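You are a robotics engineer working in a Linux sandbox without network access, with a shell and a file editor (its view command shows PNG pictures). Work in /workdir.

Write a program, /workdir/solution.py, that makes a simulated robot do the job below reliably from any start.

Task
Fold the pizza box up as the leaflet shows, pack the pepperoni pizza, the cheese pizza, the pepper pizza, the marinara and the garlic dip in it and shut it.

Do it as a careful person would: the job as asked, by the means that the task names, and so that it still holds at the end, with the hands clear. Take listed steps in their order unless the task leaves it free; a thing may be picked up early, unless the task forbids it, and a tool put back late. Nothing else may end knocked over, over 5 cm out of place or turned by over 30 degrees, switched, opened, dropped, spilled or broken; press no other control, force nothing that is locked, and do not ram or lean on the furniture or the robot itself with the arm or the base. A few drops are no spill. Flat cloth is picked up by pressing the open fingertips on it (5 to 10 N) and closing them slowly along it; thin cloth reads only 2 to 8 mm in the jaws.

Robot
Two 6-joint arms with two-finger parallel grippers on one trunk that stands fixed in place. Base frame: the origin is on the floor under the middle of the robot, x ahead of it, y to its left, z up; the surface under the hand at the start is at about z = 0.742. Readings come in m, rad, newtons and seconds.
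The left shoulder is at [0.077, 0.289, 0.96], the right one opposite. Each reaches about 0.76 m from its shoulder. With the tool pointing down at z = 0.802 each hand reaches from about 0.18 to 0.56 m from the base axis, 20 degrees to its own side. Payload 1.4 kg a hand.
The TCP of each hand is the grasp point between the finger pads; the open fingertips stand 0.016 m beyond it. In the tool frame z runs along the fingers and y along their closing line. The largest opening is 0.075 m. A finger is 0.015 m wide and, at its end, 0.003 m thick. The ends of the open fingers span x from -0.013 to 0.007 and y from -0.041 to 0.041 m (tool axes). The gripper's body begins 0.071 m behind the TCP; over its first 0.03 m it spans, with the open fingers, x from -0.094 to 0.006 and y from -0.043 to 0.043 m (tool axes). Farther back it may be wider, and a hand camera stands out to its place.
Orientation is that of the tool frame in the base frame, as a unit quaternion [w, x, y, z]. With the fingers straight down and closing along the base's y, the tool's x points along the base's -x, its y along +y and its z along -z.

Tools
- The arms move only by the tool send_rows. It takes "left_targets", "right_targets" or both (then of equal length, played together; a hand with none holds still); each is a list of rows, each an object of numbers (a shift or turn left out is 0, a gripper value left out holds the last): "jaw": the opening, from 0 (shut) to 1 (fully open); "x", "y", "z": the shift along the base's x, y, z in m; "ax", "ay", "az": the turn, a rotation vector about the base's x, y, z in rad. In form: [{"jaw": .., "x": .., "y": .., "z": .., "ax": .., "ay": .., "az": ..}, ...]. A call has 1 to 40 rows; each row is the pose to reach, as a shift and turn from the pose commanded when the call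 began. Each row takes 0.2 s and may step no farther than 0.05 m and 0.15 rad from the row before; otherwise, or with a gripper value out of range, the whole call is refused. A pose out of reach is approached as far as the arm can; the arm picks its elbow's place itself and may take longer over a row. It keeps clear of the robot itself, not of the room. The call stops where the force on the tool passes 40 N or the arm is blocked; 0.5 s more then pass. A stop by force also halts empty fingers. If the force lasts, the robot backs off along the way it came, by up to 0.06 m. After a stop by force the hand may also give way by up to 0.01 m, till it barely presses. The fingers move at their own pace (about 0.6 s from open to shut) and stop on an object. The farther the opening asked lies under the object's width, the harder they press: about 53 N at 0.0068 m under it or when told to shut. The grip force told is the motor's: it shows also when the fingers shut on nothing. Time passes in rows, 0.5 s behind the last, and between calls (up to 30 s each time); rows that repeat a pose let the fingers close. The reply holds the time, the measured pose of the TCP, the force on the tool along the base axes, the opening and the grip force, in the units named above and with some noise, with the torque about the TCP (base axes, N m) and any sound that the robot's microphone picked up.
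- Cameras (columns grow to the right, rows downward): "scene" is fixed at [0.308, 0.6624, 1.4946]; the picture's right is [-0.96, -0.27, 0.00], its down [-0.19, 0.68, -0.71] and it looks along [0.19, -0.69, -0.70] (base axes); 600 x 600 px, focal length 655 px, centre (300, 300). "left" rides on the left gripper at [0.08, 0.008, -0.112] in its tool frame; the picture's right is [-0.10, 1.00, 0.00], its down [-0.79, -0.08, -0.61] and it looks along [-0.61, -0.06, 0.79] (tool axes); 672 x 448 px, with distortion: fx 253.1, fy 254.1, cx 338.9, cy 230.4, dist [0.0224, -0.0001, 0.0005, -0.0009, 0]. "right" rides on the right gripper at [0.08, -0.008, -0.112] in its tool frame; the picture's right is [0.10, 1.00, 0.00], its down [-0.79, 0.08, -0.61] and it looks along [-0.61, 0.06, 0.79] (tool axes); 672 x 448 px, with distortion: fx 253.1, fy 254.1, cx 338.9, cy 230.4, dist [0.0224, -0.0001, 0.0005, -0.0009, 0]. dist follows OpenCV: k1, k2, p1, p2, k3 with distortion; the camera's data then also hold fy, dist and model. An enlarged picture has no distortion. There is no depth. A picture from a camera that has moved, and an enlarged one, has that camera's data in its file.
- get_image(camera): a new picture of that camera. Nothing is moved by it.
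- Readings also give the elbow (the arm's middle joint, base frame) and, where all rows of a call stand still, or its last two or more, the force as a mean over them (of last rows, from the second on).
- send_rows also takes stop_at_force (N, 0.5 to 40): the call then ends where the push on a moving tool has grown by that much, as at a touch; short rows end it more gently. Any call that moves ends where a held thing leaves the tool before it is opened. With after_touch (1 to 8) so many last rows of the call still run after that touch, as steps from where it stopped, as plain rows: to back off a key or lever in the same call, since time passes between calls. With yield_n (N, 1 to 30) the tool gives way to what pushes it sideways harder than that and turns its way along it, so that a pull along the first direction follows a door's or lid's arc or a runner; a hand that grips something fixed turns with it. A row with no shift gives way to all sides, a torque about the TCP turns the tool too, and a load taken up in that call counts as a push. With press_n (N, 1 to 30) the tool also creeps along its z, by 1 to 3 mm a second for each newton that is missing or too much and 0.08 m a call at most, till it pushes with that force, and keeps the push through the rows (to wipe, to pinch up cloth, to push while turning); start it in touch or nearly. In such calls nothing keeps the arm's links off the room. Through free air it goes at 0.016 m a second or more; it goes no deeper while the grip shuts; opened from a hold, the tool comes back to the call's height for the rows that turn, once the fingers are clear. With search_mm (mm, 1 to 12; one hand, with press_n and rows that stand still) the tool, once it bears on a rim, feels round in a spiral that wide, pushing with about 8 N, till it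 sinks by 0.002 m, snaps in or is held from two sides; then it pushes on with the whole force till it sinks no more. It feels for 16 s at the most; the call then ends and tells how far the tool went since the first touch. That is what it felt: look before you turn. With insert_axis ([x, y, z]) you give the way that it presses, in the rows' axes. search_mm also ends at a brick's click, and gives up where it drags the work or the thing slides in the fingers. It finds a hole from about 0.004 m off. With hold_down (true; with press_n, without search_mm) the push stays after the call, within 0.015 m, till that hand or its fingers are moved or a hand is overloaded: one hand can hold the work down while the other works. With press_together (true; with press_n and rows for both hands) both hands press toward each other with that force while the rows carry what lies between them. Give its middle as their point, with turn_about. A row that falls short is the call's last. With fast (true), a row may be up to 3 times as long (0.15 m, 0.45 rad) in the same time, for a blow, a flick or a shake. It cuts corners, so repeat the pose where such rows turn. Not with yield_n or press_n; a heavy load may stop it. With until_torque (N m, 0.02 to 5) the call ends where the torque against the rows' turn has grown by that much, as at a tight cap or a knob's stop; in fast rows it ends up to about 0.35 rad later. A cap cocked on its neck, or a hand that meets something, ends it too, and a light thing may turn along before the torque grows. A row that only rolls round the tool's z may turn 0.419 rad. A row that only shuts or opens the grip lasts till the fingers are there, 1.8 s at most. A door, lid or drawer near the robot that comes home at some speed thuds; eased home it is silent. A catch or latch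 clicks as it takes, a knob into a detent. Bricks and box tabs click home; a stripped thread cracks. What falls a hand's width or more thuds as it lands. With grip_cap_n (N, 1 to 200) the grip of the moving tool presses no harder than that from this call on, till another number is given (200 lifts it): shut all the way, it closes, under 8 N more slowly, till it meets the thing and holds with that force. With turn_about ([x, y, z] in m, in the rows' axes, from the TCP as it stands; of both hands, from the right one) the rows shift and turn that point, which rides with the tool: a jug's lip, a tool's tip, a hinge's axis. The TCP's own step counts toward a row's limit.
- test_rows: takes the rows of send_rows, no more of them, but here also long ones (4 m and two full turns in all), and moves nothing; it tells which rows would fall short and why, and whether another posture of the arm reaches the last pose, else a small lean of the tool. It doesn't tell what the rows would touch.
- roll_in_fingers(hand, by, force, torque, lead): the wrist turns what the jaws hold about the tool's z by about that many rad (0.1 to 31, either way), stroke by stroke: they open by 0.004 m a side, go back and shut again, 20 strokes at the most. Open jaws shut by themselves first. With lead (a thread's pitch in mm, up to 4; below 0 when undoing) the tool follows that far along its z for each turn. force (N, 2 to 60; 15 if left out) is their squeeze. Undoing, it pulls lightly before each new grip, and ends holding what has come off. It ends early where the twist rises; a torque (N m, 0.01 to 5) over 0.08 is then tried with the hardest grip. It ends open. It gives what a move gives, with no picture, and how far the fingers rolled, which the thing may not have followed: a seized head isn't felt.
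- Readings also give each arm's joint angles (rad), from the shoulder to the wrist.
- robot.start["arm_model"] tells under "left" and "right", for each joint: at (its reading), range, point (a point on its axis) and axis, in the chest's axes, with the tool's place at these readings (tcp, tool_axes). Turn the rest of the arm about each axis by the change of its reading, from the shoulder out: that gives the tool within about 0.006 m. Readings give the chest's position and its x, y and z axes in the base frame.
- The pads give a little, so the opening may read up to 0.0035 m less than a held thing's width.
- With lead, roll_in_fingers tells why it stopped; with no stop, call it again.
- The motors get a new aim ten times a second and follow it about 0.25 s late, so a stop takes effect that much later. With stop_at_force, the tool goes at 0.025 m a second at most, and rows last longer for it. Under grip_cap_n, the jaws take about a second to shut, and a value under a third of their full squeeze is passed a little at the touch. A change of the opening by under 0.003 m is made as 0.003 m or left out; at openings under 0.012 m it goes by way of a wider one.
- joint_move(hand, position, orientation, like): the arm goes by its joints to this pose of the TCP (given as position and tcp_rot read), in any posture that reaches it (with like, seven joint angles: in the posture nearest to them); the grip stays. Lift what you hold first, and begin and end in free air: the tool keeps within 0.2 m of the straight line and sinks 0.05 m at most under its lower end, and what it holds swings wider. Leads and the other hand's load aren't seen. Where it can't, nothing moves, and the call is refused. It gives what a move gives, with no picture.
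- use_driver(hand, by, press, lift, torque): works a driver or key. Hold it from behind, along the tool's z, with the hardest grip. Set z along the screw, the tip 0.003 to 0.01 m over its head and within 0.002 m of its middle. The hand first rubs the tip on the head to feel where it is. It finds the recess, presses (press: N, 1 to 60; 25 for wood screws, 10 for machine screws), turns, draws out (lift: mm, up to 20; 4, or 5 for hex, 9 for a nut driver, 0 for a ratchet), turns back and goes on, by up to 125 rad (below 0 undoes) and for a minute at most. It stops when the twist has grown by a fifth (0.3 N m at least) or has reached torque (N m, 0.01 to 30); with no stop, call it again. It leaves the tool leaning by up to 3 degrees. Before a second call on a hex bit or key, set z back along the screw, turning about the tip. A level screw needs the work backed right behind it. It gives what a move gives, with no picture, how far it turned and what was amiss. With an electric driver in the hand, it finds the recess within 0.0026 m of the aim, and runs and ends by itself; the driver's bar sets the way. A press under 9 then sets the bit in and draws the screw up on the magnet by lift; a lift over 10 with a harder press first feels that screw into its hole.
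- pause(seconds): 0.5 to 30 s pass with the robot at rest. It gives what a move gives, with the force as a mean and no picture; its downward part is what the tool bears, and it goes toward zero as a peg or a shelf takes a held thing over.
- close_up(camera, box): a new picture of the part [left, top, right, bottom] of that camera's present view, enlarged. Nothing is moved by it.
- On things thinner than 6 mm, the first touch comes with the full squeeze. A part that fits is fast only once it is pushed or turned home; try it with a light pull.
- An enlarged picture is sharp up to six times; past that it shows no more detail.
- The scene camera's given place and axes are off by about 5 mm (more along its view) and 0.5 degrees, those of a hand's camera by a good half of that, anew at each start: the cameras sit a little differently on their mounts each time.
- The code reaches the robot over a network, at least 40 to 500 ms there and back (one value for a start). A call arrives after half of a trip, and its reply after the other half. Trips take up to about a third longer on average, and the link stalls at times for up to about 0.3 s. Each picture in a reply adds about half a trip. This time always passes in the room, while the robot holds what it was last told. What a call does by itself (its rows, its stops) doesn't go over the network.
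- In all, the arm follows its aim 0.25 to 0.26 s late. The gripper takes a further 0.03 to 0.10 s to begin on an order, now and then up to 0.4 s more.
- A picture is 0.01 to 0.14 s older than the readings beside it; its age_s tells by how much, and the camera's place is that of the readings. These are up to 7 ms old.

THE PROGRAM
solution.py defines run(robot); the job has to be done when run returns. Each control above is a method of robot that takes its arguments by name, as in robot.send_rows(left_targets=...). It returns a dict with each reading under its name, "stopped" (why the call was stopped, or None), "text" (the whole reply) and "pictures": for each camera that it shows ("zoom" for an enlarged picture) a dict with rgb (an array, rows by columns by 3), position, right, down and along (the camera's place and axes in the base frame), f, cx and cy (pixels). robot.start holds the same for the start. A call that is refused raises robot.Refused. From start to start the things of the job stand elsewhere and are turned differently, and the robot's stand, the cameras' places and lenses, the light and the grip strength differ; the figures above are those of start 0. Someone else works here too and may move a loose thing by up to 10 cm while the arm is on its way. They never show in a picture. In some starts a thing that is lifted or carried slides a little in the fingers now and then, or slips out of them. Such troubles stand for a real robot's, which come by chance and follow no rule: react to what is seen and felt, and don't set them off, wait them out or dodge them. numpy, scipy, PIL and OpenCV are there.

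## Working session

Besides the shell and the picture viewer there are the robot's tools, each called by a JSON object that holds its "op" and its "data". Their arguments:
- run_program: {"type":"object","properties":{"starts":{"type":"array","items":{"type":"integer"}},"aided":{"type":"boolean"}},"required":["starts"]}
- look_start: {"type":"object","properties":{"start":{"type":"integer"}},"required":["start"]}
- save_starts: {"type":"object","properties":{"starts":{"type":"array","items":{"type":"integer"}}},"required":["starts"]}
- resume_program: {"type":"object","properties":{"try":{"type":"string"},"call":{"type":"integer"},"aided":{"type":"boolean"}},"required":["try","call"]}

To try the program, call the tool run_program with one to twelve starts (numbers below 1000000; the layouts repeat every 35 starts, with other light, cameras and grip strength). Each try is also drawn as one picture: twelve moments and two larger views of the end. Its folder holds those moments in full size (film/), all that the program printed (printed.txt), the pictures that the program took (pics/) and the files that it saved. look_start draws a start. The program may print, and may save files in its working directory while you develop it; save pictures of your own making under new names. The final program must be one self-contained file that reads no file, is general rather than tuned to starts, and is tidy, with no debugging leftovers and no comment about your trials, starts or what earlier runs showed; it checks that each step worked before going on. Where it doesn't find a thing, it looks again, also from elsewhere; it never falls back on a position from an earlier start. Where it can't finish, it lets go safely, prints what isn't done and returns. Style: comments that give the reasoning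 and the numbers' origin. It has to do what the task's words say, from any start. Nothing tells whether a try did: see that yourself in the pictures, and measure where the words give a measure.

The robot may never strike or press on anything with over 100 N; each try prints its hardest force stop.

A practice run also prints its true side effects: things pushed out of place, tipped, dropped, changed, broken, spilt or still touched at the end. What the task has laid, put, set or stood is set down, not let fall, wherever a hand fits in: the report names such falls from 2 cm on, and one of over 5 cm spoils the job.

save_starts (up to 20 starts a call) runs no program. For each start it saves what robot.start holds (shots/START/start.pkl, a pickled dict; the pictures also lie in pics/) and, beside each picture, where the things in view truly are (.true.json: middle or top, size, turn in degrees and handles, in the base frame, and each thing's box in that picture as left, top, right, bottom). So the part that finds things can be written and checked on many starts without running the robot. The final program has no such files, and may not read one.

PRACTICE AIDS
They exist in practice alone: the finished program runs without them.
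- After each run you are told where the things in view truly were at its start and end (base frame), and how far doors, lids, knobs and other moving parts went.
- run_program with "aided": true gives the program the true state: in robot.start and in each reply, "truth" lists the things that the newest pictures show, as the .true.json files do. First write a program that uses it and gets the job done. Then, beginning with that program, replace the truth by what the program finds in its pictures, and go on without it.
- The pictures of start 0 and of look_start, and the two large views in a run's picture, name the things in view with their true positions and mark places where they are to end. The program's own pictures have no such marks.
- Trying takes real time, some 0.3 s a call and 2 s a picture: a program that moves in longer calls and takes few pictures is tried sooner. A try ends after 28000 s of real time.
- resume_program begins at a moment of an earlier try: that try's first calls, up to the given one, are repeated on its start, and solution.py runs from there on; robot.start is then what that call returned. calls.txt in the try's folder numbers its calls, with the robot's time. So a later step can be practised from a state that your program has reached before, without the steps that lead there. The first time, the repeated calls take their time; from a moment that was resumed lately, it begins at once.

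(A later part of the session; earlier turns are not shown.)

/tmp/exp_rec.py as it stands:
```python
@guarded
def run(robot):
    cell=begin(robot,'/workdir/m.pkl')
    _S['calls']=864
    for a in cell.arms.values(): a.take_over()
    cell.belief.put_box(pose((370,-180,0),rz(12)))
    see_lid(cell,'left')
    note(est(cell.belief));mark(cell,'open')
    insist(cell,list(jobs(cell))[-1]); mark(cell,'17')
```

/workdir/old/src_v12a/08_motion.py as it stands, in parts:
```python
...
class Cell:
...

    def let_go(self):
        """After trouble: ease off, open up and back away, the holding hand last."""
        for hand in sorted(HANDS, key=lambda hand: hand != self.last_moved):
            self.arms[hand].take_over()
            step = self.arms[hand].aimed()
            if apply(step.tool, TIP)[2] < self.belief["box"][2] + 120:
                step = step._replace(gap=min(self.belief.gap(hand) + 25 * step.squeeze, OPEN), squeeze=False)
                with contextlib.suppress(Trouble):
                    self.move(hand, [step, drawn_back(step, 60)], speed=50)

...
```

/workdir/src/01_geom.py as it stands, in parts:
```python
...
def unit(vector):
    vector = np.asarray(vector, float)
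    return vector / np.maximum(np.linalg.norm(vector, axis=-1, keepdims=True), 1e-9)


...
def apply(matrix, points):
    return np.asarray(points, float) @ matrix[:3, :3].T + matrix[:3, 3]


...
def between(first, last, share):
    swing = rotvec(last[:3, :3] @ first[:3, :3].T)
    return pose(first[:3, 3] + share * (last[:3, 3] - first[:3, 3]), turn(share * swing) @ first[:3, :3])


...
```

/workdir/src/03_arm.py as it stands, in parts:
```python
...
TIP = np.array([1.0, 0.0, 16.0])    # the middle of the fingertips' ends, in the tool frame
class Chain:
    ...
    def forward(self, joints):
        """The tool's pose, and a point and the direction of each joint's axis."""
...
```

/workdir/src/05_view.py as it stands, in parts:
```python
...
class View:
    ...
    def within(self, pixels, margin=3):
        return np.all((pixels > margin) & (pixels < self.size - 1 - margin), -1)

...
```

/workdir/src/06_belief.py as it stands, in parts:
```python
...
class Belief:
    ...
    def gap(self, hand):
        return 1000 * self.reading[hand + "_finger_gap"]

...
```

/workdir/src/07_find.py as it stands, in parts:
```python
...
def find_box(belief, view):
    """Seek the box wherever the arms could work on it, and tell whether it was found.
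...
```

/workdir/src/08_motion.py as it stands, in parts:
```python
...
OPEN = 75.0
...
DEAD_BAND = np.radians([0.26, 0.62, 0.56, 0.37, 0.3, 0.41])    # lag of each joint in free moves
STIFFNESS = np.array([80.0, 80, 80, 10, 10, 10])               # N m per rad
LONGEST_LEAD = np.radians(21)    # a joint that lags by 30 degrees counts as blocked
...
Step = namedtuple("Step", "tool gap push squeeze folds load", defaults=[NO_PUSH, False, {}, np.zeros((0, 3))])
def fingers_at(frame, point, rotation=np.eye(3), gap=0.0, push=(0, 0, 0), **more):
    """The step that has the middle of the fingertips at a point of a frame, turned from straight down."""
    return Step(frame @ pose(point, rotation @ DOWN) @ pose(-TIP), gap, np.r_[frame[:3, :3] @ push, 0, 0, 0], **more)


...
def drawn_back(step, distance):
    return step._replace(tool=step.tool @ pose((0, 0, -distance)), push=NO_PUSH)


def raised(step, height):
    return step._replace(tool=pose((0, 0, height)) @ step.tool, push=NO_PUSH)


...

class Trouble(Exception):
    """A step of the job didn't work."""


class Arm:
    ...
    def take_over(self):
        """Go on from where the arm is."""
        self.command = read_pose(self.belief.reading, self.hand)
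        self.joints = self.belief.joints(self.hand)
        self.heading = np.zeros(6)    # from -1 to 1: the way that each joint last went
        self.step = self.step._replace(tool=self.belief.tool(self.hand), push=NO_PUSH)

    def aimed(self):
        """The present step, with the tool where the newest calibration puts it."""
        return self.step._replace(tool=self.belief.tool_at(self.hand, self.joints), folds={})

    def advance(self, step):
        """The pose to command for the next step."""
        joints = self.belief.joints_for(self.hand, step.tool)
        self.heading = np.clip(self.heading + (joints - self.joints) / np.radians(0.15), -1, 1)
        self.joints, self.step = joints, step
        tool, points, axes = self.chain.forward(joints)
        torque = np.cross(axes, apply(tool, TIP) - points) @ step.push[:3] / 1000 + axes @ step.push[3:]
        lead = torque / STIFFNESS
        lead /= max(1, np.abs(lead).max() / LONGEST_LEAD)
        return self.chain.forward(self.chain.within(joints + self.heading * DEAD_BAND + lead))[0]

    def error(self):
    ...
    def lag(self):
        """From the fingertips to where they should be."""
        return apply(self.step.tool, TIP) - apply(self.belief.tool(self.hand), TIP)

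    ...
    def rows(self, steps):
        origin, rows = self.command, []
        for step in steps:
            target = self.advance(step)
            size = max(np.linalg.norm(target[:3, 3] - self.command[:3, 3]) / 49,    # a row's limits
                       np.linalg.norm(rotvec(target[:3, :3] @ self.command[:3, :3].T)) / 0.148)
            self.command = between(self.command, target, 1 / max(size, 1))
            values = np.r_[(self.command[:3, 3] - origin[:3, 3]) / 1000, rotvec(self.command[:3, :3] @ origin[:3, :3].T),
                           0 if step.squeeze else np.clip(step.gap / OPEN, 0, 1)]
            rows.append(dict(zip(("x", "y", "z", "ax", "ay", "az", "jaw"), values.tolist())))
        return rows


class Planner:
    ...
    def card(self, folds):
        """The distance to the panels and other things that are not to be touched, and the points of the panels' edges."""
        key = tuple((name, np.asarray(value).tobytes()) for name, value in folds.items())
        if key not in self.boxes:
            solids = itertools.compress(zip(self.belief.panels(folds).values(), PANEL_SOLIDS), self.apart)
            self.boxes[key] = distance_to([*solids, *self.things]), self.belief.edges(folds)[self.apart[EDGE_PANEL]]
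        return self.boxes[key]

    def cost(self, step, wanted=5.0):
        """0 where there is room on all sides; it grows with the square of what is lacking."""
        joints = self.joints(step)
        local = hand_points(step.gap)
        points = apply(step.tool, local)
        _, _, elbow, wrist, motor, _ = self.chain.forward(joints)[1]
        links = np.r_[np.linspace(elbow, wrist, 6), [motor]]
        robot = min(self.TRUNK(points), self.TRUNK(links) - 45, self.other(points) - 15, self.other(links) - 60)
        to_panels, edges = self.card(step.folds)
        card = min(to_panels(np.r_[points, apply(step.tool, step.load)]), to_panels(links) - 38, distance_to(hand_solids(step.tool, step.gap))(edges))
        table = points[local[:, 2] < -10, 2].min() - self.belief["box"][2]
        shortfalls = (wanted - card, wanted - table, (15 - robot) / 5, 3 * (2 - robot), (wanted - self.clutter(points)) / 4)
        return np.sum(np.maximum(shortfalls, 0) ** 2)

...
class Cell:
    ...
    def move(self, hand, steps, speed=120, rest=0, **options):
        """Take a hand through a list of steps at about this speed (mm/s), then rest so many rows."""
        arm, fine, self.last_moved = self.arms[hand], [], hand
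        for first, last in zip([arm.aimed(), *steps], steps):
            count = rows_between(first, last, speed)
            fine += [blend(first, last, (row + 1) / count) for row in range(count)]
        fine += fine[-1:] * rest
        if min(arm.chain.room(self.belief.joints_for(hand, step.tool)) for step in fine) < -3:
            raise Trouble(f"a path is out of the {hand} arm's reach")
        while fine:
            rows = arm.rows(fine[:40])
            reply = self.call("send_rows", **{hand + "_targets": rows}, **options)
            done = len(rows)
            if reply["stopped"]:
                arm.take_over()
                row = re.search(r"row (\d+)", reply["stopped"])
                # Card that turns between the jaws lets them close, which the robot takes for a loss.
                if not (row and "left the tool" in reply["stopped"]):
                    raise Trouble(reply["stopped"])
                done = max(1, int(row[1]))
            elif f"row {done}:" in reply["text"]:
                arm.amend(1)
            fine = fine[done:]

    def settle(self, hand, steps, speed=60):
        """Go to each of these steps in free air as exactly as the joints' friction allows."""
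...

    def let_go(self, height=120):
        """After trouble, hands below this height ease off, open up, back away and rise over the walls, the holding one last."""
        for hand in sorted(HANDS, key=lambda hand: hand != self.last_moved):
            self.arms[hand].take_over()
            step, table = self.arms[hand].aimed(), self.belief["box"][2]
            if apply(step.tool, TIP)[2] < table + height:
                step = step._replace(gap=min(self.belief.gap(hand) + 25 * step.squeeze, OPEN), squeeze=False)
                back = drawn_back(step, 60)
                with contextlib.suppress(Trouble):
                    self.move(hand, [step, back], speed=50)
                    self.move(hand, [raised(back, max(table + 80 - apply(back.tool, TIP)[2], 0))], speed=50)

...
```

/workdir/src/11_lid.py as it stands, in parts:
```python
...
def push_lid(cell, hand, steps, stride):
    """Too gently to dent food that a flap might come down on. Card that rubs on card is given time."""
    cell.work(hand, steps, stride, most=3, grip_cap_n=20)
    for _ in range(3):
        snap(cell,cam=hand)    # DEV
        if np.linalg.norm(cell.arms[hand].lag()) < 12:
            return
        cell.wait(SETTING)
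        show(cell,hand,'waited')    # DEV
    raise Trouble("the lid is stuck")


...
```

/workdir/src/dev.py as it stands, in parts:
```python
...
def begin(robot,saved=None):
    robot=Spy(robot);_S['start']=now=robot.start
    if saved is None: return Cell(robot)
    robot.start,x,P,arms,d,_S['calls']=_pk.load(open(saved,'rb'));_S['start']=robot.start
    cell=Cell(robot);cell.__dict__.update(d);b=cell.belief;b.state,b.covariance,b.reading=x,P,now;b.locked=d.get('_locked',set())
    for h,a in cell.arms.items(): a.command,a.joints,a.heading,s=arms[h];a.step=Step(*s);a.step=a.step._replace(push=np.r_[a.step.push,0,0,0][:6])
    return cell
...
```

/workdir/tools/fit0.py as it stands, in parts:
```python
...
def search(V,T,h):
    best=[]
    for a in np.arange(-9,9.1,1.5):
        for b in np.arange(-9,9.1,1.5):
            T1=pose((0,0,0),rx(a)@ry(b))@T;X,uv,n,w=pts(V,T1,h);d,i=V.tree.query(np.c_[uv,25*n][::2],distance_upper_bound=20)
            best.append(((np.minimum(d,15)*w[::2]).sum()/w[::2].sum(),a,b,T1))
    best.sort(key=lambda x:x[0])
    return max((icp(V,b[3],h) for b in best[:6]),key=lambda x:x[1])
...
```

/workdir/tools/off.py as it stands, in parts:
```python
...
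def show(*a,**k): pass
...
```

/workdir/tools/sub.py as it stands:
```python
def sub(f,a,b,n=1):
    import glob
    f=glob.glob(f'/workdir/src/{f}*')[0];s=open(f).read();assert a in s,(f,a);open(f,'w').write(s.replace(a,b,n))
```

{"op": "run_program", "data": {"starts": [0], "aided": true}}

```text
start 0: the program ran to its end; ended at 7 s after 2 calls; force stops 0; side effects: pz box right side is still touched; picture: runs/080_start0/film.png
truly, at the start (base frame, m): pizza box middle [0.313, -0.191, 0.743], turned -96.0 degrees; pepperoni pizza middle [0.594, 0.025, 0.759], turned -93.0 degrees; pizza box inside top [0.315, -0.191, 0.745], turned -96.0 degrees; cheese pizza middle [0.521, 0.03, 0.759], turned -91.0 degrees; pepper pizza middle [0.447, 0.034, 0.759], turned -94.0 degrees; marinara middle [0.377, 0.079, 0.76], turned -94.0 degrees; garlic dip middle [0.372, -0.001, 0.76], turned -94.0 degrees; pizza box back wall middle [0.414, -0.201, 0.743], turned to -0.0 degrees (shut 90.0, open 0.0); pizza box right side middle [0.302, -0.306, 0.743], turned to 0.0 degrees (shut 90.0, open 0.0); pizza box front wall middle [0.213, -0.18, 0.743], turned to -0.0 degrees (shut 90.0, open 0.0); pizza box left side middle [0.325, -0.075, 0.743], turned to 0.0 degrees (shut 90.0, open 0.0); pizza box right back ear middle [0.402, -0.316, 0.743], turned to 0.0 degrees (shut 90.0, open 0.0); pizza box left back ear middle [0.425, -0.085, 0.743], turned to 0.0 degrees (shut 90.0, open 0.0); pizza box wall top middle [0.185, -0.177, 0.743], turned to -0.0 degrees (shut 90.0, open 0.0); pizza box right front ear middle [0.2, -0.296, 0.743], turned to -0.0 degrees (shut 90.0, open 0.0); pizza box lid middle [0.51, -0.211, 0.743], turned to 0.0 degrees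 (shut 90.0, open 0.0)
truly, at the end (base frame, m): pizza box middle [0.313, -0.191, 0.743], turned -96.0 degrees; pepperoni pizza middle [0.594, 0.025, 0.759], turned -93.0 degrees; pizza box inside top [0.315, -0.191, 0.745], turned -96.0 degrees; cheese pizza middle [0.521, 0.03, 0.759], turned -91.0 degrees; pepper pizza middle [0.447, 0.034, 0.759], turned -94.0 degrees; marinara middle [0.377, 0.079, 0.76], turned -94.0 degrees; garlic dip middle [0.372, -0.001, 0.76], turned -94.0 degrees; pizza box right side middle [0.302, -0.306, 0.743], turned to -0.0 degrees (shut 90.0, open 0.0); pizza box right back ear middle [0.402, -0.316, 0.743], turned to 0.0 degrees (shut 90.0, open 0.0); pizza box back wall middle [0.414, -0.201, 0.743], turned to 0.0 degrees (shut 90.0, open 0.0); pizza box right front ear middle [0.2, -0.296, 0.743], turned to 0.0 degrees (shut 90.0, open 0.0); pizza box front wall middle [0.213, -0.18, 0.743], turned to -0.0 degrees (shut 90.0, open 0.0); pizza box right lid wing middle [0.502, -0.316, 0.743], turned to 0.0 degrees (shut 90.0, open 0.0); pizza box wall top middle [0.185, -0.177, 0.743], turned to -0.0 degrees (shut 90.0, open 0.0); folded orange t-shirt middle [0.339, -0.475, 0.773], turned -94.0 degrees; folded orange t-shirt middle [0.336, -0.483, 0.752], turned -97.0 degrees
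truly, parts that move: pizza box back wall turns from 90 (shut) to 0 (open) degrees: -0 at the start, -0 to -0 on the way, 0 at the end; pizza box right side turns from 90 (shut) to 0 (open) degrees: 0 at the start, 0 to 0 on the way, -0 at the end; pizza box front wall turns from 90 (shut) to 0 (open) degrees: -0 at the start, -0 to -0 on the way, -0 at the end; pizza box left side turns from 90 (shut) to 0 (open) degrees: 0 at the start, 0 to 0 on the way, 0 at the end; pizza box right back ear turns from 90 (shut) to 0 (open) degrees: 0 at the start, 0 to 0 on the way, 0 at the end; pizza box left back ear turns from 90 (shut) to 0 (open) degrees: 0 at the start, 0 to 0 on the way, 0 at the end; pizza box wall top turns from 90 (shut) to 0 (open) degrees: -0 at the start, -0 to -0 on the way, -0 at the end; pizza box right front ear turns from 90 (shut) to 0 (open) degrees: -0 at the start, -0 to -0 on the way, 0 at the end
```

```bash
cd /workdir && cat runs/080_start0/log.txt | cut -c1-250
```

```text
  look 000_scene q=0.98 E dbox=[-3.3 -8.2 -3.4 -0.4] T box=(313 -191 743 y-6 t0)
right presses [315.3 105.1 954.9  -0.3   0.   -0.1] [ 328.7 -291.3  759.3   -1.3   -0.2   19.3]
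a path is out of the left arm's reach
stopped [315.3 105.1 954.9  -0.3   0.   -0.1] [ 328.7 -291.3  759.3   -1.3   -0.2   19.3]
later [315.3 105.1 954.9   0.2   0.5  -0.6] [ 328.7 -291.3  759.3   -0.6   -0.4   17.4]
Traceback (most recent call last):
  File "solution.py", line 2501, in run
    try: f(robot)
         ~^^^^^^^
  File "solution.py", line 2548, in run
    cell.move('left',[raised(l,50)]);tell('left up')
    ~~~~~~~~~^^^^^^^^^^^^^^^^^^^^^^^
  File "solution.py", line 1106, in move
    raise Trouble(f"a path is out of the {hand} arm's reach")
<run_path>.Trouble: a path is out of the left arm's reach
```

```bash
cd /workdir && grep -A1 "out of reach" runs/077_start*/log.txt | grep -v "^--" | sed 's/runs.077_start//; s/.log.txt//; s/out of reach, approached as far as the arm can//; s/  */ /g' | cut -c1-150
```

```text
1: TEXT left hand : row 10 (row 10: the arm would meet the robot's body; short by 0.013 m and 0.035 rad)
1-#239 over r tip [86.6 44.8 27.2] err [ 2.7 -2.8 0.1] rot [-0.7 -0.7 0.3] F [ 0.6 -0.4 2.7] gap 2.1/59.9 T lbe=76
10: TEXT left hand : row 11 (row 11: the arm would meet the robot's body; short by 0.008 m and 0.017 rad)
10-#219 over r tip [ 36. -74.8 24.9] err [ 2. -0.8 -3.2] rot [-0. -0.2 -0.2] F [ 1.9 -0.4 2.6] gap 2.1/52.3 T rbe=154 box=(399 -154 737 y-3 t0)
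11: TEXT left hand : row 11 (row 11: the arm would meet the robot's body; short by 0.01 m and 0.035 rad)
11-#210 over r tip [ 39.6 -74.1 26.7] err [ 5.6 -0. -1.4] rot [ 0.1 -1.1 -0.3] F [2.7 1. 4. ] gap 2.2/54.2 T R=88 rbe=154 box=(413 -94 748 y-7 t1)
12: TEXT right hand : row 4 (row 4: joint 4 at its end (1 is at the shoulder); short by 0.01 m and 0.017 rad)
12- look 132_right q=0.98 T box=(395 -49 739 y-7 t0)
12: TEXT left hand : row 9 (row 9: the arm would meet the robot's body; short by 0.03 m and 0.105 rad)
12- look 302_right q=0.94 T box=(400 -56 739 y-7 t0)
2: TEXT left hand : row 10 (row 10: the arm would meet the robot's body; short by 0.013 m and 0.035 rad)
2-#265 over r tip [72.5 45.2 24.9] err [ 0.6 -1.2 -2.2] rot [ 0.9 -1.2 -0.4] F [ 1.3 -0.8 4.9] gap 2.2/58.8 T L=90 lbe=93 box=(414 -175 735 y4 t0)
2: TEXT right hand : row 9 (row 9: the arm would meet the robot's body; short by 0.011 m and 0.035 rad)
2- look 597_left q=0.58/0.59 LOST 
2: TEXT right hand : row 9 (row 9: the arm would meet the robot's body; short by 0.009 m and 0.035 rad)
2- look 608_left q=0.58/0.58rf/0.57/0.57rf LOST 
3: TEXT left hand : row 11 (row 11: the arm would meet the robot's body; short by 0.007 m and 0.017 rad)
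3-#193 over r tip [ 54.3 -62.1 22.8] err [ 4.8 -1.7 -3.1] rot [ 0.1 -0.8 0.2] F [3. 0.1 2.2] gap 2.1/56.7 T R=88 rbe=127 box=(379 -100 751 y1 t0)
3: TEXT left hand : row 9 (row 9: the arm would meet the robot's body; short by 0.016 m and 0.052 rad)
3-#211 over r tip [ 39.5 -74.8 29.1] err [ 5.5 -0.7 1. ] rot [-0.1 -0.9 -0. ] F [2. 0.7 2.4] gap 2.1/56.7 T R=89 rbe=154 box=(383 -102 753 y1 t2)
4: TEXT left hand : row 10 (row 10: the arm would meet the robot's body; short by 0.027 m and 0.087 rad)
4-#151 over r tip [-54.4 -47.6 26.7] err [-0. -0.3 -1.6] rot [ 0.4 0.9 -0.1] F [-0.2 -0.7 4.1] gap 2.2/54.5 T R=88 rfe=112
4: TEXT left hand : row 11 (row 11: the arm would meet the robot's body; short by 0.01 m and 0.035 rad)
4-#170 over r tip [-42.4 -67.5 23.7] err [ 0. -0.3 -1.9] rot [0.1 0. 0. ] F [-0.2 0. 1.6] gap 2.2/55.3 T rfe=140 box=(406 -194 742 y4 t0)
4: TEXT left hand : row 11 (row 11: the arm would meet the robot's body; short by 0.034 m and 0.105 rad)
4-#237 over r tip [73. 46.3 20.5] err [ 1.1 -0.2 -6.6] rot [ 0.2 -0.6 0.1] F [-0.3 1.1 0.8] gap 2.2/55.3 T lbe=92 box=(409 -196 742 y4 t0)
4: TEXT left hand : row 10 (row 10: the arm would meet the robot's body; short by 0.014 m and 0.035 rad)
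4-#255 over r tip [34.5 65.1 24.8] err [ 2.1 -0.7 -2.9] rot [-0. -0.2 0.3] F [1.6 0.8 2.6] gap 2.2/55.3 T lbe=146
5: TEXT left hand : row 1 (row 1: the arm would meet the other arm; short by 0.003 m and 0.017 rad)
5-#353 work [ 3.7 -0.2 1.2] l tip [-51.3 2.2 53.6] err [-4.2 2.2 -3.3] rot [ 0.5 1.2 -0.6] F [-4.3 2.2 -1.3] gap 74.5/2.1 T front=73 lfe=87 rfe=87
6: TEXT left hand : row 9 (row 9: the arm would meet the robot's body; short by 0.014 m and 0.052 rad)
6-#167 over r tip [-83.2 -53. 24.8] err [-1.4 0.2 -1.3] rot [0.5 0.3 0.3] F [ 2.7 -0.2 2.1] gap 1.9/59.1 T R=88 rfe=77 box=(406 -102 747 y-8 t0)
6: TEXT left hand : row 10 (row 10: the arm would meet the robot's body; short by 0.011 m and 0.035 rad)
6-#185 over r tip [-41.6 -67.7 22.8] err [ 0.8 -0.5 -2.8] rot [-0.3 0. 0.6] F [ 0.3 -0.2 2.4] gap 1.9/59.1 T rfe=140 box=(425 -119 747 y-8 t0)
6: TEXT left hand : row 10 (row 10: the arm would meet the robot's body; short by 0.014 m and 0.052 rad)
6-#222 over r tip [ 39.8 -73.7 27.5] err [ 5.8 0.3 -0.5] rot [-0.1 -1.1 -0. ] F [3.3 1.2 2. ] gap 2.2/58.9 T R=89 rbe=154 box=(431 -122 748 y-7 t1)
8: TEXT left hand : row 11 (row 11: the arm would meet the robot's body; short by 0.012 m and 0.035 rad)
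8-#168 over r tip [-72.4 -51.4 25. ] err [-1. 1.1 -1.2] rot [0.2 0.5 0.2] F [ 1.1 -0.2 3.3] gap 2.0/50.1 T R=88 rfe=93
8: TEXT left hand : row 11 (row 11: the arm would meet the robot's body; short by 0.033 m and 0.105 rad)
8-#190 over r tip [-43.8 -67.5 22.9] err [-1.4 -0.3 -2.7] rot [-1.5 0.8 0.4] F [-0.8 -0.8 0.2] gap 2.0/50.3 T R=90 rfe=140 box=(402 -215 748 y-10 t0)
8: TEXT left hand : row 11 (row 11: the arm would meet the robot's body; short by 0.017 m and 0.052 rad)
8-#246 over r tip [87. 42.8 26.5] err [ 3.2 -4.9 -0.5] rot [-1. -0.7 -0. ] F [-1.6 -0.8 0.5] gap 2.0/50.3 T L=88 lbe=77
9: TEXT left hand : row 10 (row 10: the arm would meet the robot's body; short by 0.004 m and 0.017 rad)
9- look 221_right q=0.92 T rfe=83
```

```bash
cd /workdir && python3 - <<'E'
exec(open('tools/sub.py').read())
sub('08','''class Trouble(Exception):''','''def lead_for(chain, joints, push):
    """By how much the joints have to be commanded ahead to push so."""
    tool, points, axes = chain.forward(joints)
    lead = (np.cross(axes, apply(tool, TIP) - points) @ push[:3] / 1000 + axes @ push[3:]) / STIFFNESS
    return lead / max(1, np.abs(lead).max() / LONGEST_LEAD)


class Trouble(Exception):''')
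sub('08','''        tool, points, axes = self.chain.forward(joints)
        torque = np.cross(axes, apply(tool, TIP) - points) @ step.push[:3] / 1000 + axes @ step.push[3:]
        lead = torque / STIFFNESS
        lead /= max(1, np.abs(lead).max() / LONGEST_LEAD)
        return self.chain.forward(self.chain.within(joints + self.heading * DEAD_BAND + lead))[0]
''','''        lead = self.heading * DEAD_BAND + lead_for(self.chain, joints, step.push)
        return self.chain.forward(self.chain.within(joints + lead))[0]
''')
sub('08','''        origin, rows = self.command, []
''','''        """The rows for these steps, and the commands from before the first to after the last."""
        origin, rows, commands = self.command, [], [self.command]
''')
sub('08','''            rows.append(dict(zip(("x", "y", "z", "ax", "ay", "az", "jaw"), values.tolist())))
        return rows
''','''            rows.append(dict(zip(("x", "y", "z", "ax", "ay", "az", "jaw"), values.tolist())))
            commands.append(self.command)
        return rows, commands
''')
sub('08','''            rows = arm.rows(fine[:40])
''','''            rows, commands = arm.rows(fine[:40])
''')
sub('08','''            done = len(rows)
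            if reply["stopped"]:''','''            done = len(rows)
            barred = re.search(r"row (\\d+): the arm would meet.*?short by ([\\d.]+) m", reply["text"])
            if reply["stopped"]:''')
sub('08','''            elif f"row {done}:" in reply["text"]:''','''            elif barred:    # the robot keeps clear of itself, and ends the call there
                done = int(barred[1])
                way = np.linalg.norm((commands[done] - commands[done - 1])[:3, 3])
                arm.command = between(commands[done], commands[done - 1], min(1000 * float(barred[2]) / max(way, 1), 1))
            elif f"row {done}:" in reply["text"]:''')
sub('08','''        to_panels, edges = self.card(step.folds)
''','''        if np.linalg.norm(step.push) > 8:    # the robot goes by the commanded pose
            commanded = self.chain.forward(joints + lead_for(self.chain, joints, step.push))[0]
            robot = min(robot, max(self.TRUNK(apply(commanded, local)), 0.5))
        to_panels, edges = self.card(step.folds)
''')
sub('08','''            self.arms[hand].take_over()
            step, table = self.arms[hand].aimed(), self.belief["box"][2]
            if apply(step.tool, TIP)[2] < table + height:
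                step = step._replace(gap=min(self.belief.gap(hand) + 25 * step.squeeze, OPEN), squeeze=False)
                back = drawn_back(step, 60)
''','''            step = Step(self.belief.tool(hand), min(self.belief.gap(hand) + 25 * self.arms[hand].step.squeeze, OPEN))
            back, table = drawn_back(step, 60), self.belief["box"][2]
            if apply(step.tool, TIP)[2] < table + 120:
''')
sub('08','''    def let_go(self, height=120):
        """After trouble, hands below this height ease off,''','''    def let_go(self):
        """After trouble, hands that are down at the work ease off,''')
sub('11','''        if np.linalg.norm(cell.arms[hand].lag()) < 12:
''','''        if cell.arms[hand].lag() @ unit(steps[-1].push[:3]) < 12:
''')
E
grep -n "let_go(" src/*.py | cut -c1-90; grep -n "take_over\|\.rows(" src/*.py tools/off.py | cut -c1-100; sed -n '/^def distance_to/,/^def /p' src/04_solids.py
cat > exp.py <<'E'
@guarded
def run(robot):
    cell=begin(robot);b=cell.belief
    find_box(b,cell.scene);cell.lane=b.box
    for x,f in((262,20),(270,30),(258,12)):
        l=fingers_at(np.eye(4),(x,20,742),push=(0,0,-f))
        cell.settle('left',[raised(l,30)])
        cell.move('left',[raised(l,0),l],speed=50,rest=2);show(cell,'left','down')
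        cell.move('left',[raised(l,0),raised(l,50)],rest=2);show(cell,'left','up')
E
./mk
```

```text
src/08_motion.py:350:    def let_go(self):
src/11_lid.py:245:        cell.let_go()
src/14_main.py:65:            cell.let_go()
src/14_main.py:84:        cell.let_go()
src/08_motion.py:76:        self.take_over()
src/08_motion.py:78:    def take_over(self):
src/08_motion.py:268:            rows, commands = arm.rows(fine[:40])
src/08_motion.py:273:                arm.take_over()
def distance_to(solids):
    """A function that tells how near any of its points comes to any of the (pose, planes)."""
    most = max(len(planes) for _, planes in solids)
    table = np.empty((most, len(solids), 4), np.float32)
    for number, (frame, planes) in enumerate(solids):
        table[:len(planes), number] = planes @ inverse(frame)
        table[len(planes):, number] = table[0, number]
    normals, offsets = table[..., :3].reshape(-1, 3), table[..., 3].reshape(-1, 1)
    return lambda points: float((normals @ np.float32(points.T) + offsets).reshape(most, -1).max(0).min())
```

{"op": "run_program", "data": {"starts": [0], "aided": true}}

```text
start 0: the program ran to its end; ended at 30 s after 23 calls; force stops 0; side effects: none; picture: runs/081_start0/film.png
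truly, at the start (base frame, m): pizza box middle [0.313, -0.191, 0.743], turned -96.0 degrees; pepperoni pizza middle [0.594, 0.025, 0.759], turned -93.0 degrees; pizza box inside top [0.315, -0.191, 0.745], turned -96.0 degrees; cheese pizza middle [0.521, 0.03, 0.759], turned -91.0 degrees; pepper pizza middle [0.447, 0.034, 0.759], turned -94.0 degrees; marinara middle [0.377, 0.079, 0.76], turned -94.0 degrees; garlic dip middle [0.372, -0.001, 0.76], turned -94.0 degrees; pizza box back wall middle [0.414, -0.201, 0.743], turned to -0.0 degrees (shut 90.0, open 0.0); pizza box right side middle [0.302, -0.306, 0.743], turned to 0.0 degrees (shut 90.0, open 0.0); pizza box front wall middle [0.213, -0.18, 0.743], turned to -0.0 degrees (shut 90.0, open 0.0); pizza box left side middle [0.325, -0.075, 0.743], turned to 0.0 degrees (shut 90.0, open 0.0); pizza box right back ear middle [0.402, -0.316, 0.743], turned to 0.0 degrees (shut 90.0, open 0.0); pizza box left back ear middle [0.425, -0.085, 0.743], turned to 0.0 degrees (shut 90.0, open 0.0); pizza box wall top middle [0.185, -0.177, 0.743], turned to -0.0 degrees (shut 90.0, open 0.0); pizza box right front ear middle [0.2, -0.296, 0.743], turned to -0.0 degrees (shut 90.0, open 0.0); pizza box lid middle [0.51, -0.211, 0.743], turned to 0.0 degrees (shut 90.0, open 0.0)
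truly, at the end (base frame, m): pizza box middle [0.313, -0.191, 0.743], turned -96.0 degrees; pepperoni pizza middle [0.594, 0.025, 0.759], turned -93.0 degrees; pizza box inside top [0.315, -0.191, 0.745], turned -96.0 degrees; cheese pizza middle [0.521, 0.03, 0.759], turned -91.0 degrees; pepper pizza middle [0.447, 0.034, 0.759], turned -94.0 degrees; marinara middle [0.377, 0.079, 0.76], turned -94.0 degrees; garlic dip middle [0.372, -0.001, 0.76], turned -94.0 degrees; pizza box left front ear middle [0.223, -0.065, 0.743], turned to -0.0 degrees (shut 90.0, open 0.0); pizza box left side middle [0.325, -0.075, 0.743], turned to 0.0 degrees (shut 90.0, open 0.0); pizza box left back ear middle [0.425, -0.085, 0.743], turned to 0.0 degrees (shut 90.0, open 0.0); pizza box front wall middle [0.213, -0.18, 0.743], turned to -0.0 degrees (shut 90.0, open 0.0); wooden serving board middle [0.48, 0.032, 0.746], turned -94.0 degrees; pizza box back wall middle [0.414, -0.201, 0.743], turned to -0.0 degrees (shut 90.0, open 0.0); pizza box wall top middle [0.185, -0.177, 0.743], turned to -0.0 degrees (shut 90.0, open 0.0); pizza box inner wall middle [0.158, -0.175, 0.743], turned to -0.0 degrees (shut 90.0, open 0.0); pizza box right side middle [0.302, -0.306, 0.743], turned to 0.0 degrees (shut 90.0, open 0.0)
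truly, parts that move: pizza box back wall turns from 90 (shut) to 0 (open) degrees: -0 at the start, -0 to -0 on the way, -0 at the end; pizza box right side turns from 90 (shut) to 0 (open) degrees: 0 at the start, 0 to 0 on the way, 0 at the end; pizza box front wall turns from 90 (shut) to 0 (open) degrees: -0 at the start, -0 to -0 on the way, -0 at the end; pizza box left side turns from 90 (shut) to 0 (open) degrees: 0 at the start, 0 to 0 on the way, 0 at the end; pizza box right back ear turns from 90 (shut) to 0 (open) degrees: 0 at the start, 0 to 0 on the way, 0 at the end; pizza box left back ear turns from 90 (shut) to 0 (open) degrees: 0 at the start, 0 to 0 on the way, 0 at the end; pizza box wall top turns from 90 (shut) to 0 (open) degrees: -0 at the start, -0 to -0 on the way, -0 at the end; pizza box right front ear turns from 90 (shut) to 0 (open) degrees: -0 at the start, -0 to -0 on the way, -0 at the end
```

```bash
cd /workdir && cat runs/081_start0/log.txt | sed 's/out of reach, approached as far as the arm can//; s/  */ /g'| cut -c1-150
```

```text
 look 000_scene q=0.98 E dbox=[-3.3 -8.2 -3.4 -0.4] T box=(313 -191 743 y-6 t0)
 TEXT left hand : row 6 (row 6: the arm would meet the robot's body; short by 0.01 m and 0.017 rad)
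 TEXT left hand : row 1 (row 1: the arm would meet the robot's body; short by 0.02 m and 0.052 rad)
 TEXT left hand : row 1 (row 1: the arm would meet the robot's body; short by 0.032 m and 0.07 rad)
 TEXT left hand : row 1 (row 1: the arm would meet the robot's body; short by 0.03 m and 0.07 rad)
 TEXT left hand : row 1 (row 1: the arm would meet the robot's body; short by 0.03 m and 0.07 rad)
#6 down l tip [-72.8 213. 4.1] err [-0.9 0.5 1.7] rot [0.2 0. 0.3] F [ 0.1 0.2 11.3] gap 0.0/41.0 
 TEXT left hand : row 1 (row 1: the arm would meet the robot's body; short by 0.009 m and 0.017 rad)
#8 up l tip [-71.9 210.7 52.3] err [-0. -1.8 -0.1] rot [-0.2 -0.2 0.2] F [ 0.2 0.2 -1.6] gap 0.0/40.7 
 TEXT left hand : row 7 (row 7: the arm would meet the robot's body; short by 0.004 m and 0.0 rad)
 TEXT left hand : row 1 (row 1: the arm would meet the robot's body; short by 0.014 m and 0.035 rad)
 TEXT left hand : row 1 (row 1: the arm would meet the robot's body; short by 0.025 m and 0.052 rad)
 TEXT left hand : row 1 (row 1: the arm would meet the robot's body; short by 0.035 m and 0.07 rad)
 TEXT left hand : row 1 (row 1: the arm would meet the robot's body; short by 0.036 m and 0.07 rad)
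 TEXT left hand : row 1 (row 1: the arm would meet the robot's body; short by 0.034 m and 0.07 rad)
#15 down l tip [-64.6 215.4 2.8] err [-0.7 1.9 0.4] rot [ 0.3 0. -0.1] F [-0.1 -0.2 15.7] gap 0.0/40.5 
 TEXT left hand : row 1 (row 1: the arm would meet the robot's body; short by 0.013 m and 0.035 rad)
#17 up l tip [-62.7 212.5 53.2] err [ 1.1 -0.9 0.8] rot [-0.1 -0.1 -0.3] F [ 0.1 0.4 -1. ] gap 0.0/40.4 
 TEXT left hand : row 6 (row 6: the arm would meet the robot's body; short by 0.011 m and 0.017 rad)
 TEXT left hand : row 1 (row 1: the arm would meet the robot's body; short by 0.016 m and 0.035 rad)
 TEXT left hand : row 1 (row 1: the arm would meet the robot's body; short by 0.016 m and 0.035 rad)
 TEXT left hand : row 1 (row 1: the arm would meet the robot's body; short by 0.017 m and 0.035 rad)
#22 down l tip [-75.6 210.9 4.4] err [ 0.2 -1.2 2. ] rot [ 0. -0. 0.1] F [ 0.2 -0.1 8.5] gap 0.0/40.6 
#23 up l tip [-73.6 210.2 56.7] err [ 2.2 -1.8 4.3] rot [-0.4 -0.4 0.2] F [ 0. 0.5 -0.1] gap 0.0/40.9 
```

```bash
cd /workdir; cp /tmp/exp_rec.py exp.py; ./mk
```

```text
(no output)
```

{"op": "resume_program", "data": {"try": "077_start4", "call": 864, "aided": true}}

```text
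start 4: the program ran to its end; ended at 3373 s after 84 calls; force stops 0; side effects: none; picture: runs/082_start4/film.png
truly, at the start (base frame, m): pizza box middle [0.402, -0.183, 0.742], turned -87.0 degrees; pepperoni pizza middle [0.569, 0.097, 0.758], turned -85.0 degrees; pizza box inside top [0.404, -0.183, 0.743], turned -87.0 degrees; cheese pizza middle [0.495, 0.091, 0.758], turned -83.0 degrees; pepper pizza middle [0.421, 0.086, 0.758], turned -86.0 degrees; marinara middle [0.346, 0.12, 0.759], turned -86.0 degrees; garlic dip middle [0.352, 0.04, 0.759], turned -86.0 degrees; pizza box left front ear middle [0.294, -0.072, 0.742], turned to -0.0 degrees (shut 90.0, open 0.0); pizza box front wall middle [0.301, -0.188, 0.742], turned to -0.0 degrees (shut 90.0, open 0.0); pizza box wall top middle [0.273, -0.19, 0.742], turned to -0.0 degrees (shut 90.0, open 0.0); pizza box left side middle [0.396, -0.067, 0.742], turned to 0.0 degrees (shut 90.0, open 0.0); wooden serving board middle [0.454, 0.088, 0.744], turned -86.0 degrees; pizza box inner wall middle [0.246, -0.191, 0.742], turned to 0.0 degrees (shut 90.0, open 0.0); orange t-shirt middle [0.35, 0.328, 0.767], its own corners (two of the hem, then the upper outer ends) [[0.378, 0.275, 0.746], [0.329, 0.296, 0.742], [0.382, 0.341, 0.742], [0.205, 0.311, 0.748]], the middle of its top edge [0.307, 0.363, 0.742], 20% lying open; pizza box left back ear middle [0.497, -0.063, 0.742], turned to 0.0 degrees (shut 90.0, open 0.0); pizza box right front ear middle [0.305, -0.304, 0.742], turned to -0.0 degrees (shut 90.0, open 0.0)
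truly, at the end (base frame, m): pizza box middle [0.364, -0.181, 0.742], turned -78.0 degrees; orange t-shirt middle [0.35, 0.328, 0.767], its own corners (two of the hem, then the upper outer ends) [[0.378, 0.275, 0.746], [0.329, 0.296, 0.742], [0.382, 0.341, 0.742], [0.205, 0.311, 0.748]], the middle of its top edge [0.307, 0.363, 0.742], 20% lying open; pizza box wall top middle [0.292, -0.196, 0.791], turned to 85.4 degrees (shut 90.0, open 0.0); pizza box lid flap middle [0.301, -0.195, 0.785], turned to 90.5 degrees (shut 90.0, open 0.0); pizza box front wall middle [0.289, -0.197, 0.767], turned to 89.4 degrees (shut 90.0, open 0.0); pizza box inner wall middle [0.296, -0.196, 0.767], turned to 94.1 degrees (shut 90.0, open 0.0); pizza box lid middle [0.372, -0.179, 0.798], turned to 87.3 degrees (shut 90.0, open 0.0); crayons middle [0.546, 0.339, 0.75], turned -78.0 degrees; pizza box right lid wing middle [0.386, -0.266, 0.78], turned to 88.0 degrees (shut 90.0, open 0.0); pizza box right side middle [0.384, -0.27, 0.767], turned to 90.2 degrees (shut 90.0, open 0.0); pizza box left lid wing middle [0.348, -0.095, 0.78], turned to 89.6 degrees (shut 90.0, open 0.0); pizza box left side middle [0.344, -0.091, 0.767], turned to 89.3 degrees (shut 90.0, open 0.0); yo-yo middle [0.568, 0.236, 0.756], turned -84.0 degrees; pizza box back wall middle [0.44, -0.164, 0.767], turned to 86.9 degrees (shut 90.0, open 0.0); wooden serving board middle [0.454, 0.088, 0.744], turned -86.0 degrees; folded orange t-shirt middle [0.403, -0.45, 0.772], turned -86.0 degrees
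truly, parts that move: pizza box left front ear turns from 90 (shut) to 0 (open) degrees: -0 at the start, -0 to 89.6 on the way, 89.6 at the end; pizza box front wall turns from 90 (shut) to 0 (open) degrees: -0 at the start, -0 to 89.5 on the way, 89.4 at the end; pizza box wall top turns from 90 (shut) to 0 (open) degrees: -0 at the start, -0 to 86.9 on the way, 85.4 at the end; pizza box left side turns from 90 (shut) to 0 (open) degrees: 0 at the start, 0 to 89.3 on the way, 89.3 at the end; pizza box inner wall turns from 90 (shut) to 0 (open) degrees: 0 at the start, 0 to 94.1 on the way, 94.1 at the end; pizza box left back ear turns from 90 (shut) to 0 (open) degrees: 0 at the start, 0 to 89.4 on the way, 89.4 at the end; pizza box right front ear turns from 90 (shut) to 0 (open) degrees: -0 at the start, -0 to -0 on the way, -0 at the end; pizza box lid flap turns from 90 (shut) to 0 (open) degrees: 61.2 at the start, 61.2 to 93.3 on the way, 90.5 at the end
```

```bash
cd /workdir; sed 's/  */ /g; s/\[ /[/g' runs/082_start4/log.txt | sed 's/ rot \[[^]]*\]//; s/ F \[[^]]*\]//' | cut -c1-140 | tail -n +9 | head -36
```

```text
#889 work [-2.3 -1.7 -2.7] l tip [-21.7 53.3 148.4] err [21.7 -4.7 16.6] gap 74.9/2.2 T lf=90 lid=58 rbe=95 box=(361 -181 742 y13 t0)
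 snap 890 
#891 waited l tip [-56.2 57.2 136.9] err [-12.8 -0.8 5.1] gap 74.5/0.3 T lid=60 rbe=89 rf=88
 snap 892 
#899 work [0.5 0.7 -0. ] l tip [-55.5 54.2 113.6] err [5. -3.8 2.6] gap 74.5/0.2 T lid=66
 snap 900 
 look 901_left q=0.84 E top=82(87) inner=97(92) lip=66(61) dbox=[4.1 4.1 -1.4 0.3] 
 look 903_right q=0.94 E top=82(87) inner=97(92) lip=65(61) lbe=85(89) T back=84 lbe=89
MARK swung call 904 t 3073.60
#906 stop r tip [91.8 20.3 -1.3] err [0.3 -1.3 -0.6] gap 0.0/42.4 
#912 work [-0.3 0.1 -0.6] l tip [-36.5 59. 100. ] err [-2.7 1. -1.7] gap 60.1/0.1 T lid=71
#914 work [3.1 0.2 -1.1] l tip [-21.8 59.3 93.8] err [-0.7 1.3 1.1] gap 60.5/1.5 T lid=70 lip=90 box=(363 -181 742 y12 t0)
#917 work [4. -1. -2.2] l tip [-28.7 59.6 67.5] err [-0.4 1.6 -1.6] gap 60.5/2.1 T back=86 lid=82 lip=93 box=(364 -181 742 y12 t0)
 snap 918 T lfe=90
#919 work [-0.3 -0.1 -1.5] l tip [-32. 59. 64.4] err [1.1 1. -2.1] gap 68.8/0.1 T lip=92
#920 work [-0.6 0.2 -1.5] l tip [-36.8 56.2 71.4] err [1.2 -1.8 2.3] gap 71.6/0.0 
#924 work [-1.3 0.5 -3.7] l tip [-45.1 49.7 67.2] err [2.5 -8.3 9.1] gap 71.6/0.1 T back=87 lid=87 lip=91
 snap 925 
#926 pressed l tip [-44.8 49.9 67. ] err [2.9 -8.1 8.9] gap 71.6/0.0 
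#927 pressed l tip [-44.8 49.9 67. ] err [2.9 -8.1 8.9] gap 71.6/0.1 
#928 pressed l tip [-44.8 49.9 67. ] err [2.9 -8.1 8.9] gap 71.6/0.0 T inner=93
#929 pressed l tip [-44.8 49.9 67. ] err [2.9 -8.1 8.9] gap 71.6/0.1 
 snap 933 T top=86
 look 937_left q=0.91 E top=82(86) inner=97(93) lip=86(91) dbox=[3.8 0.5 -1.4 0.8] 
JOB shut the lid #0 -> 175
chose right 0.0 press_path ((0 0 100)) None
 look 940_right q=0.83 E top=82(86) inner=97(93) lip=86(91) 
 look 947_right q=0.86 E lip=86(90) dbox=[2.6 4. -1.3 -0. ] T inner=94 lip=90 top=85
JOB shut the lid #1 -> 175
MARK 17 call 948 t 3373.40
```

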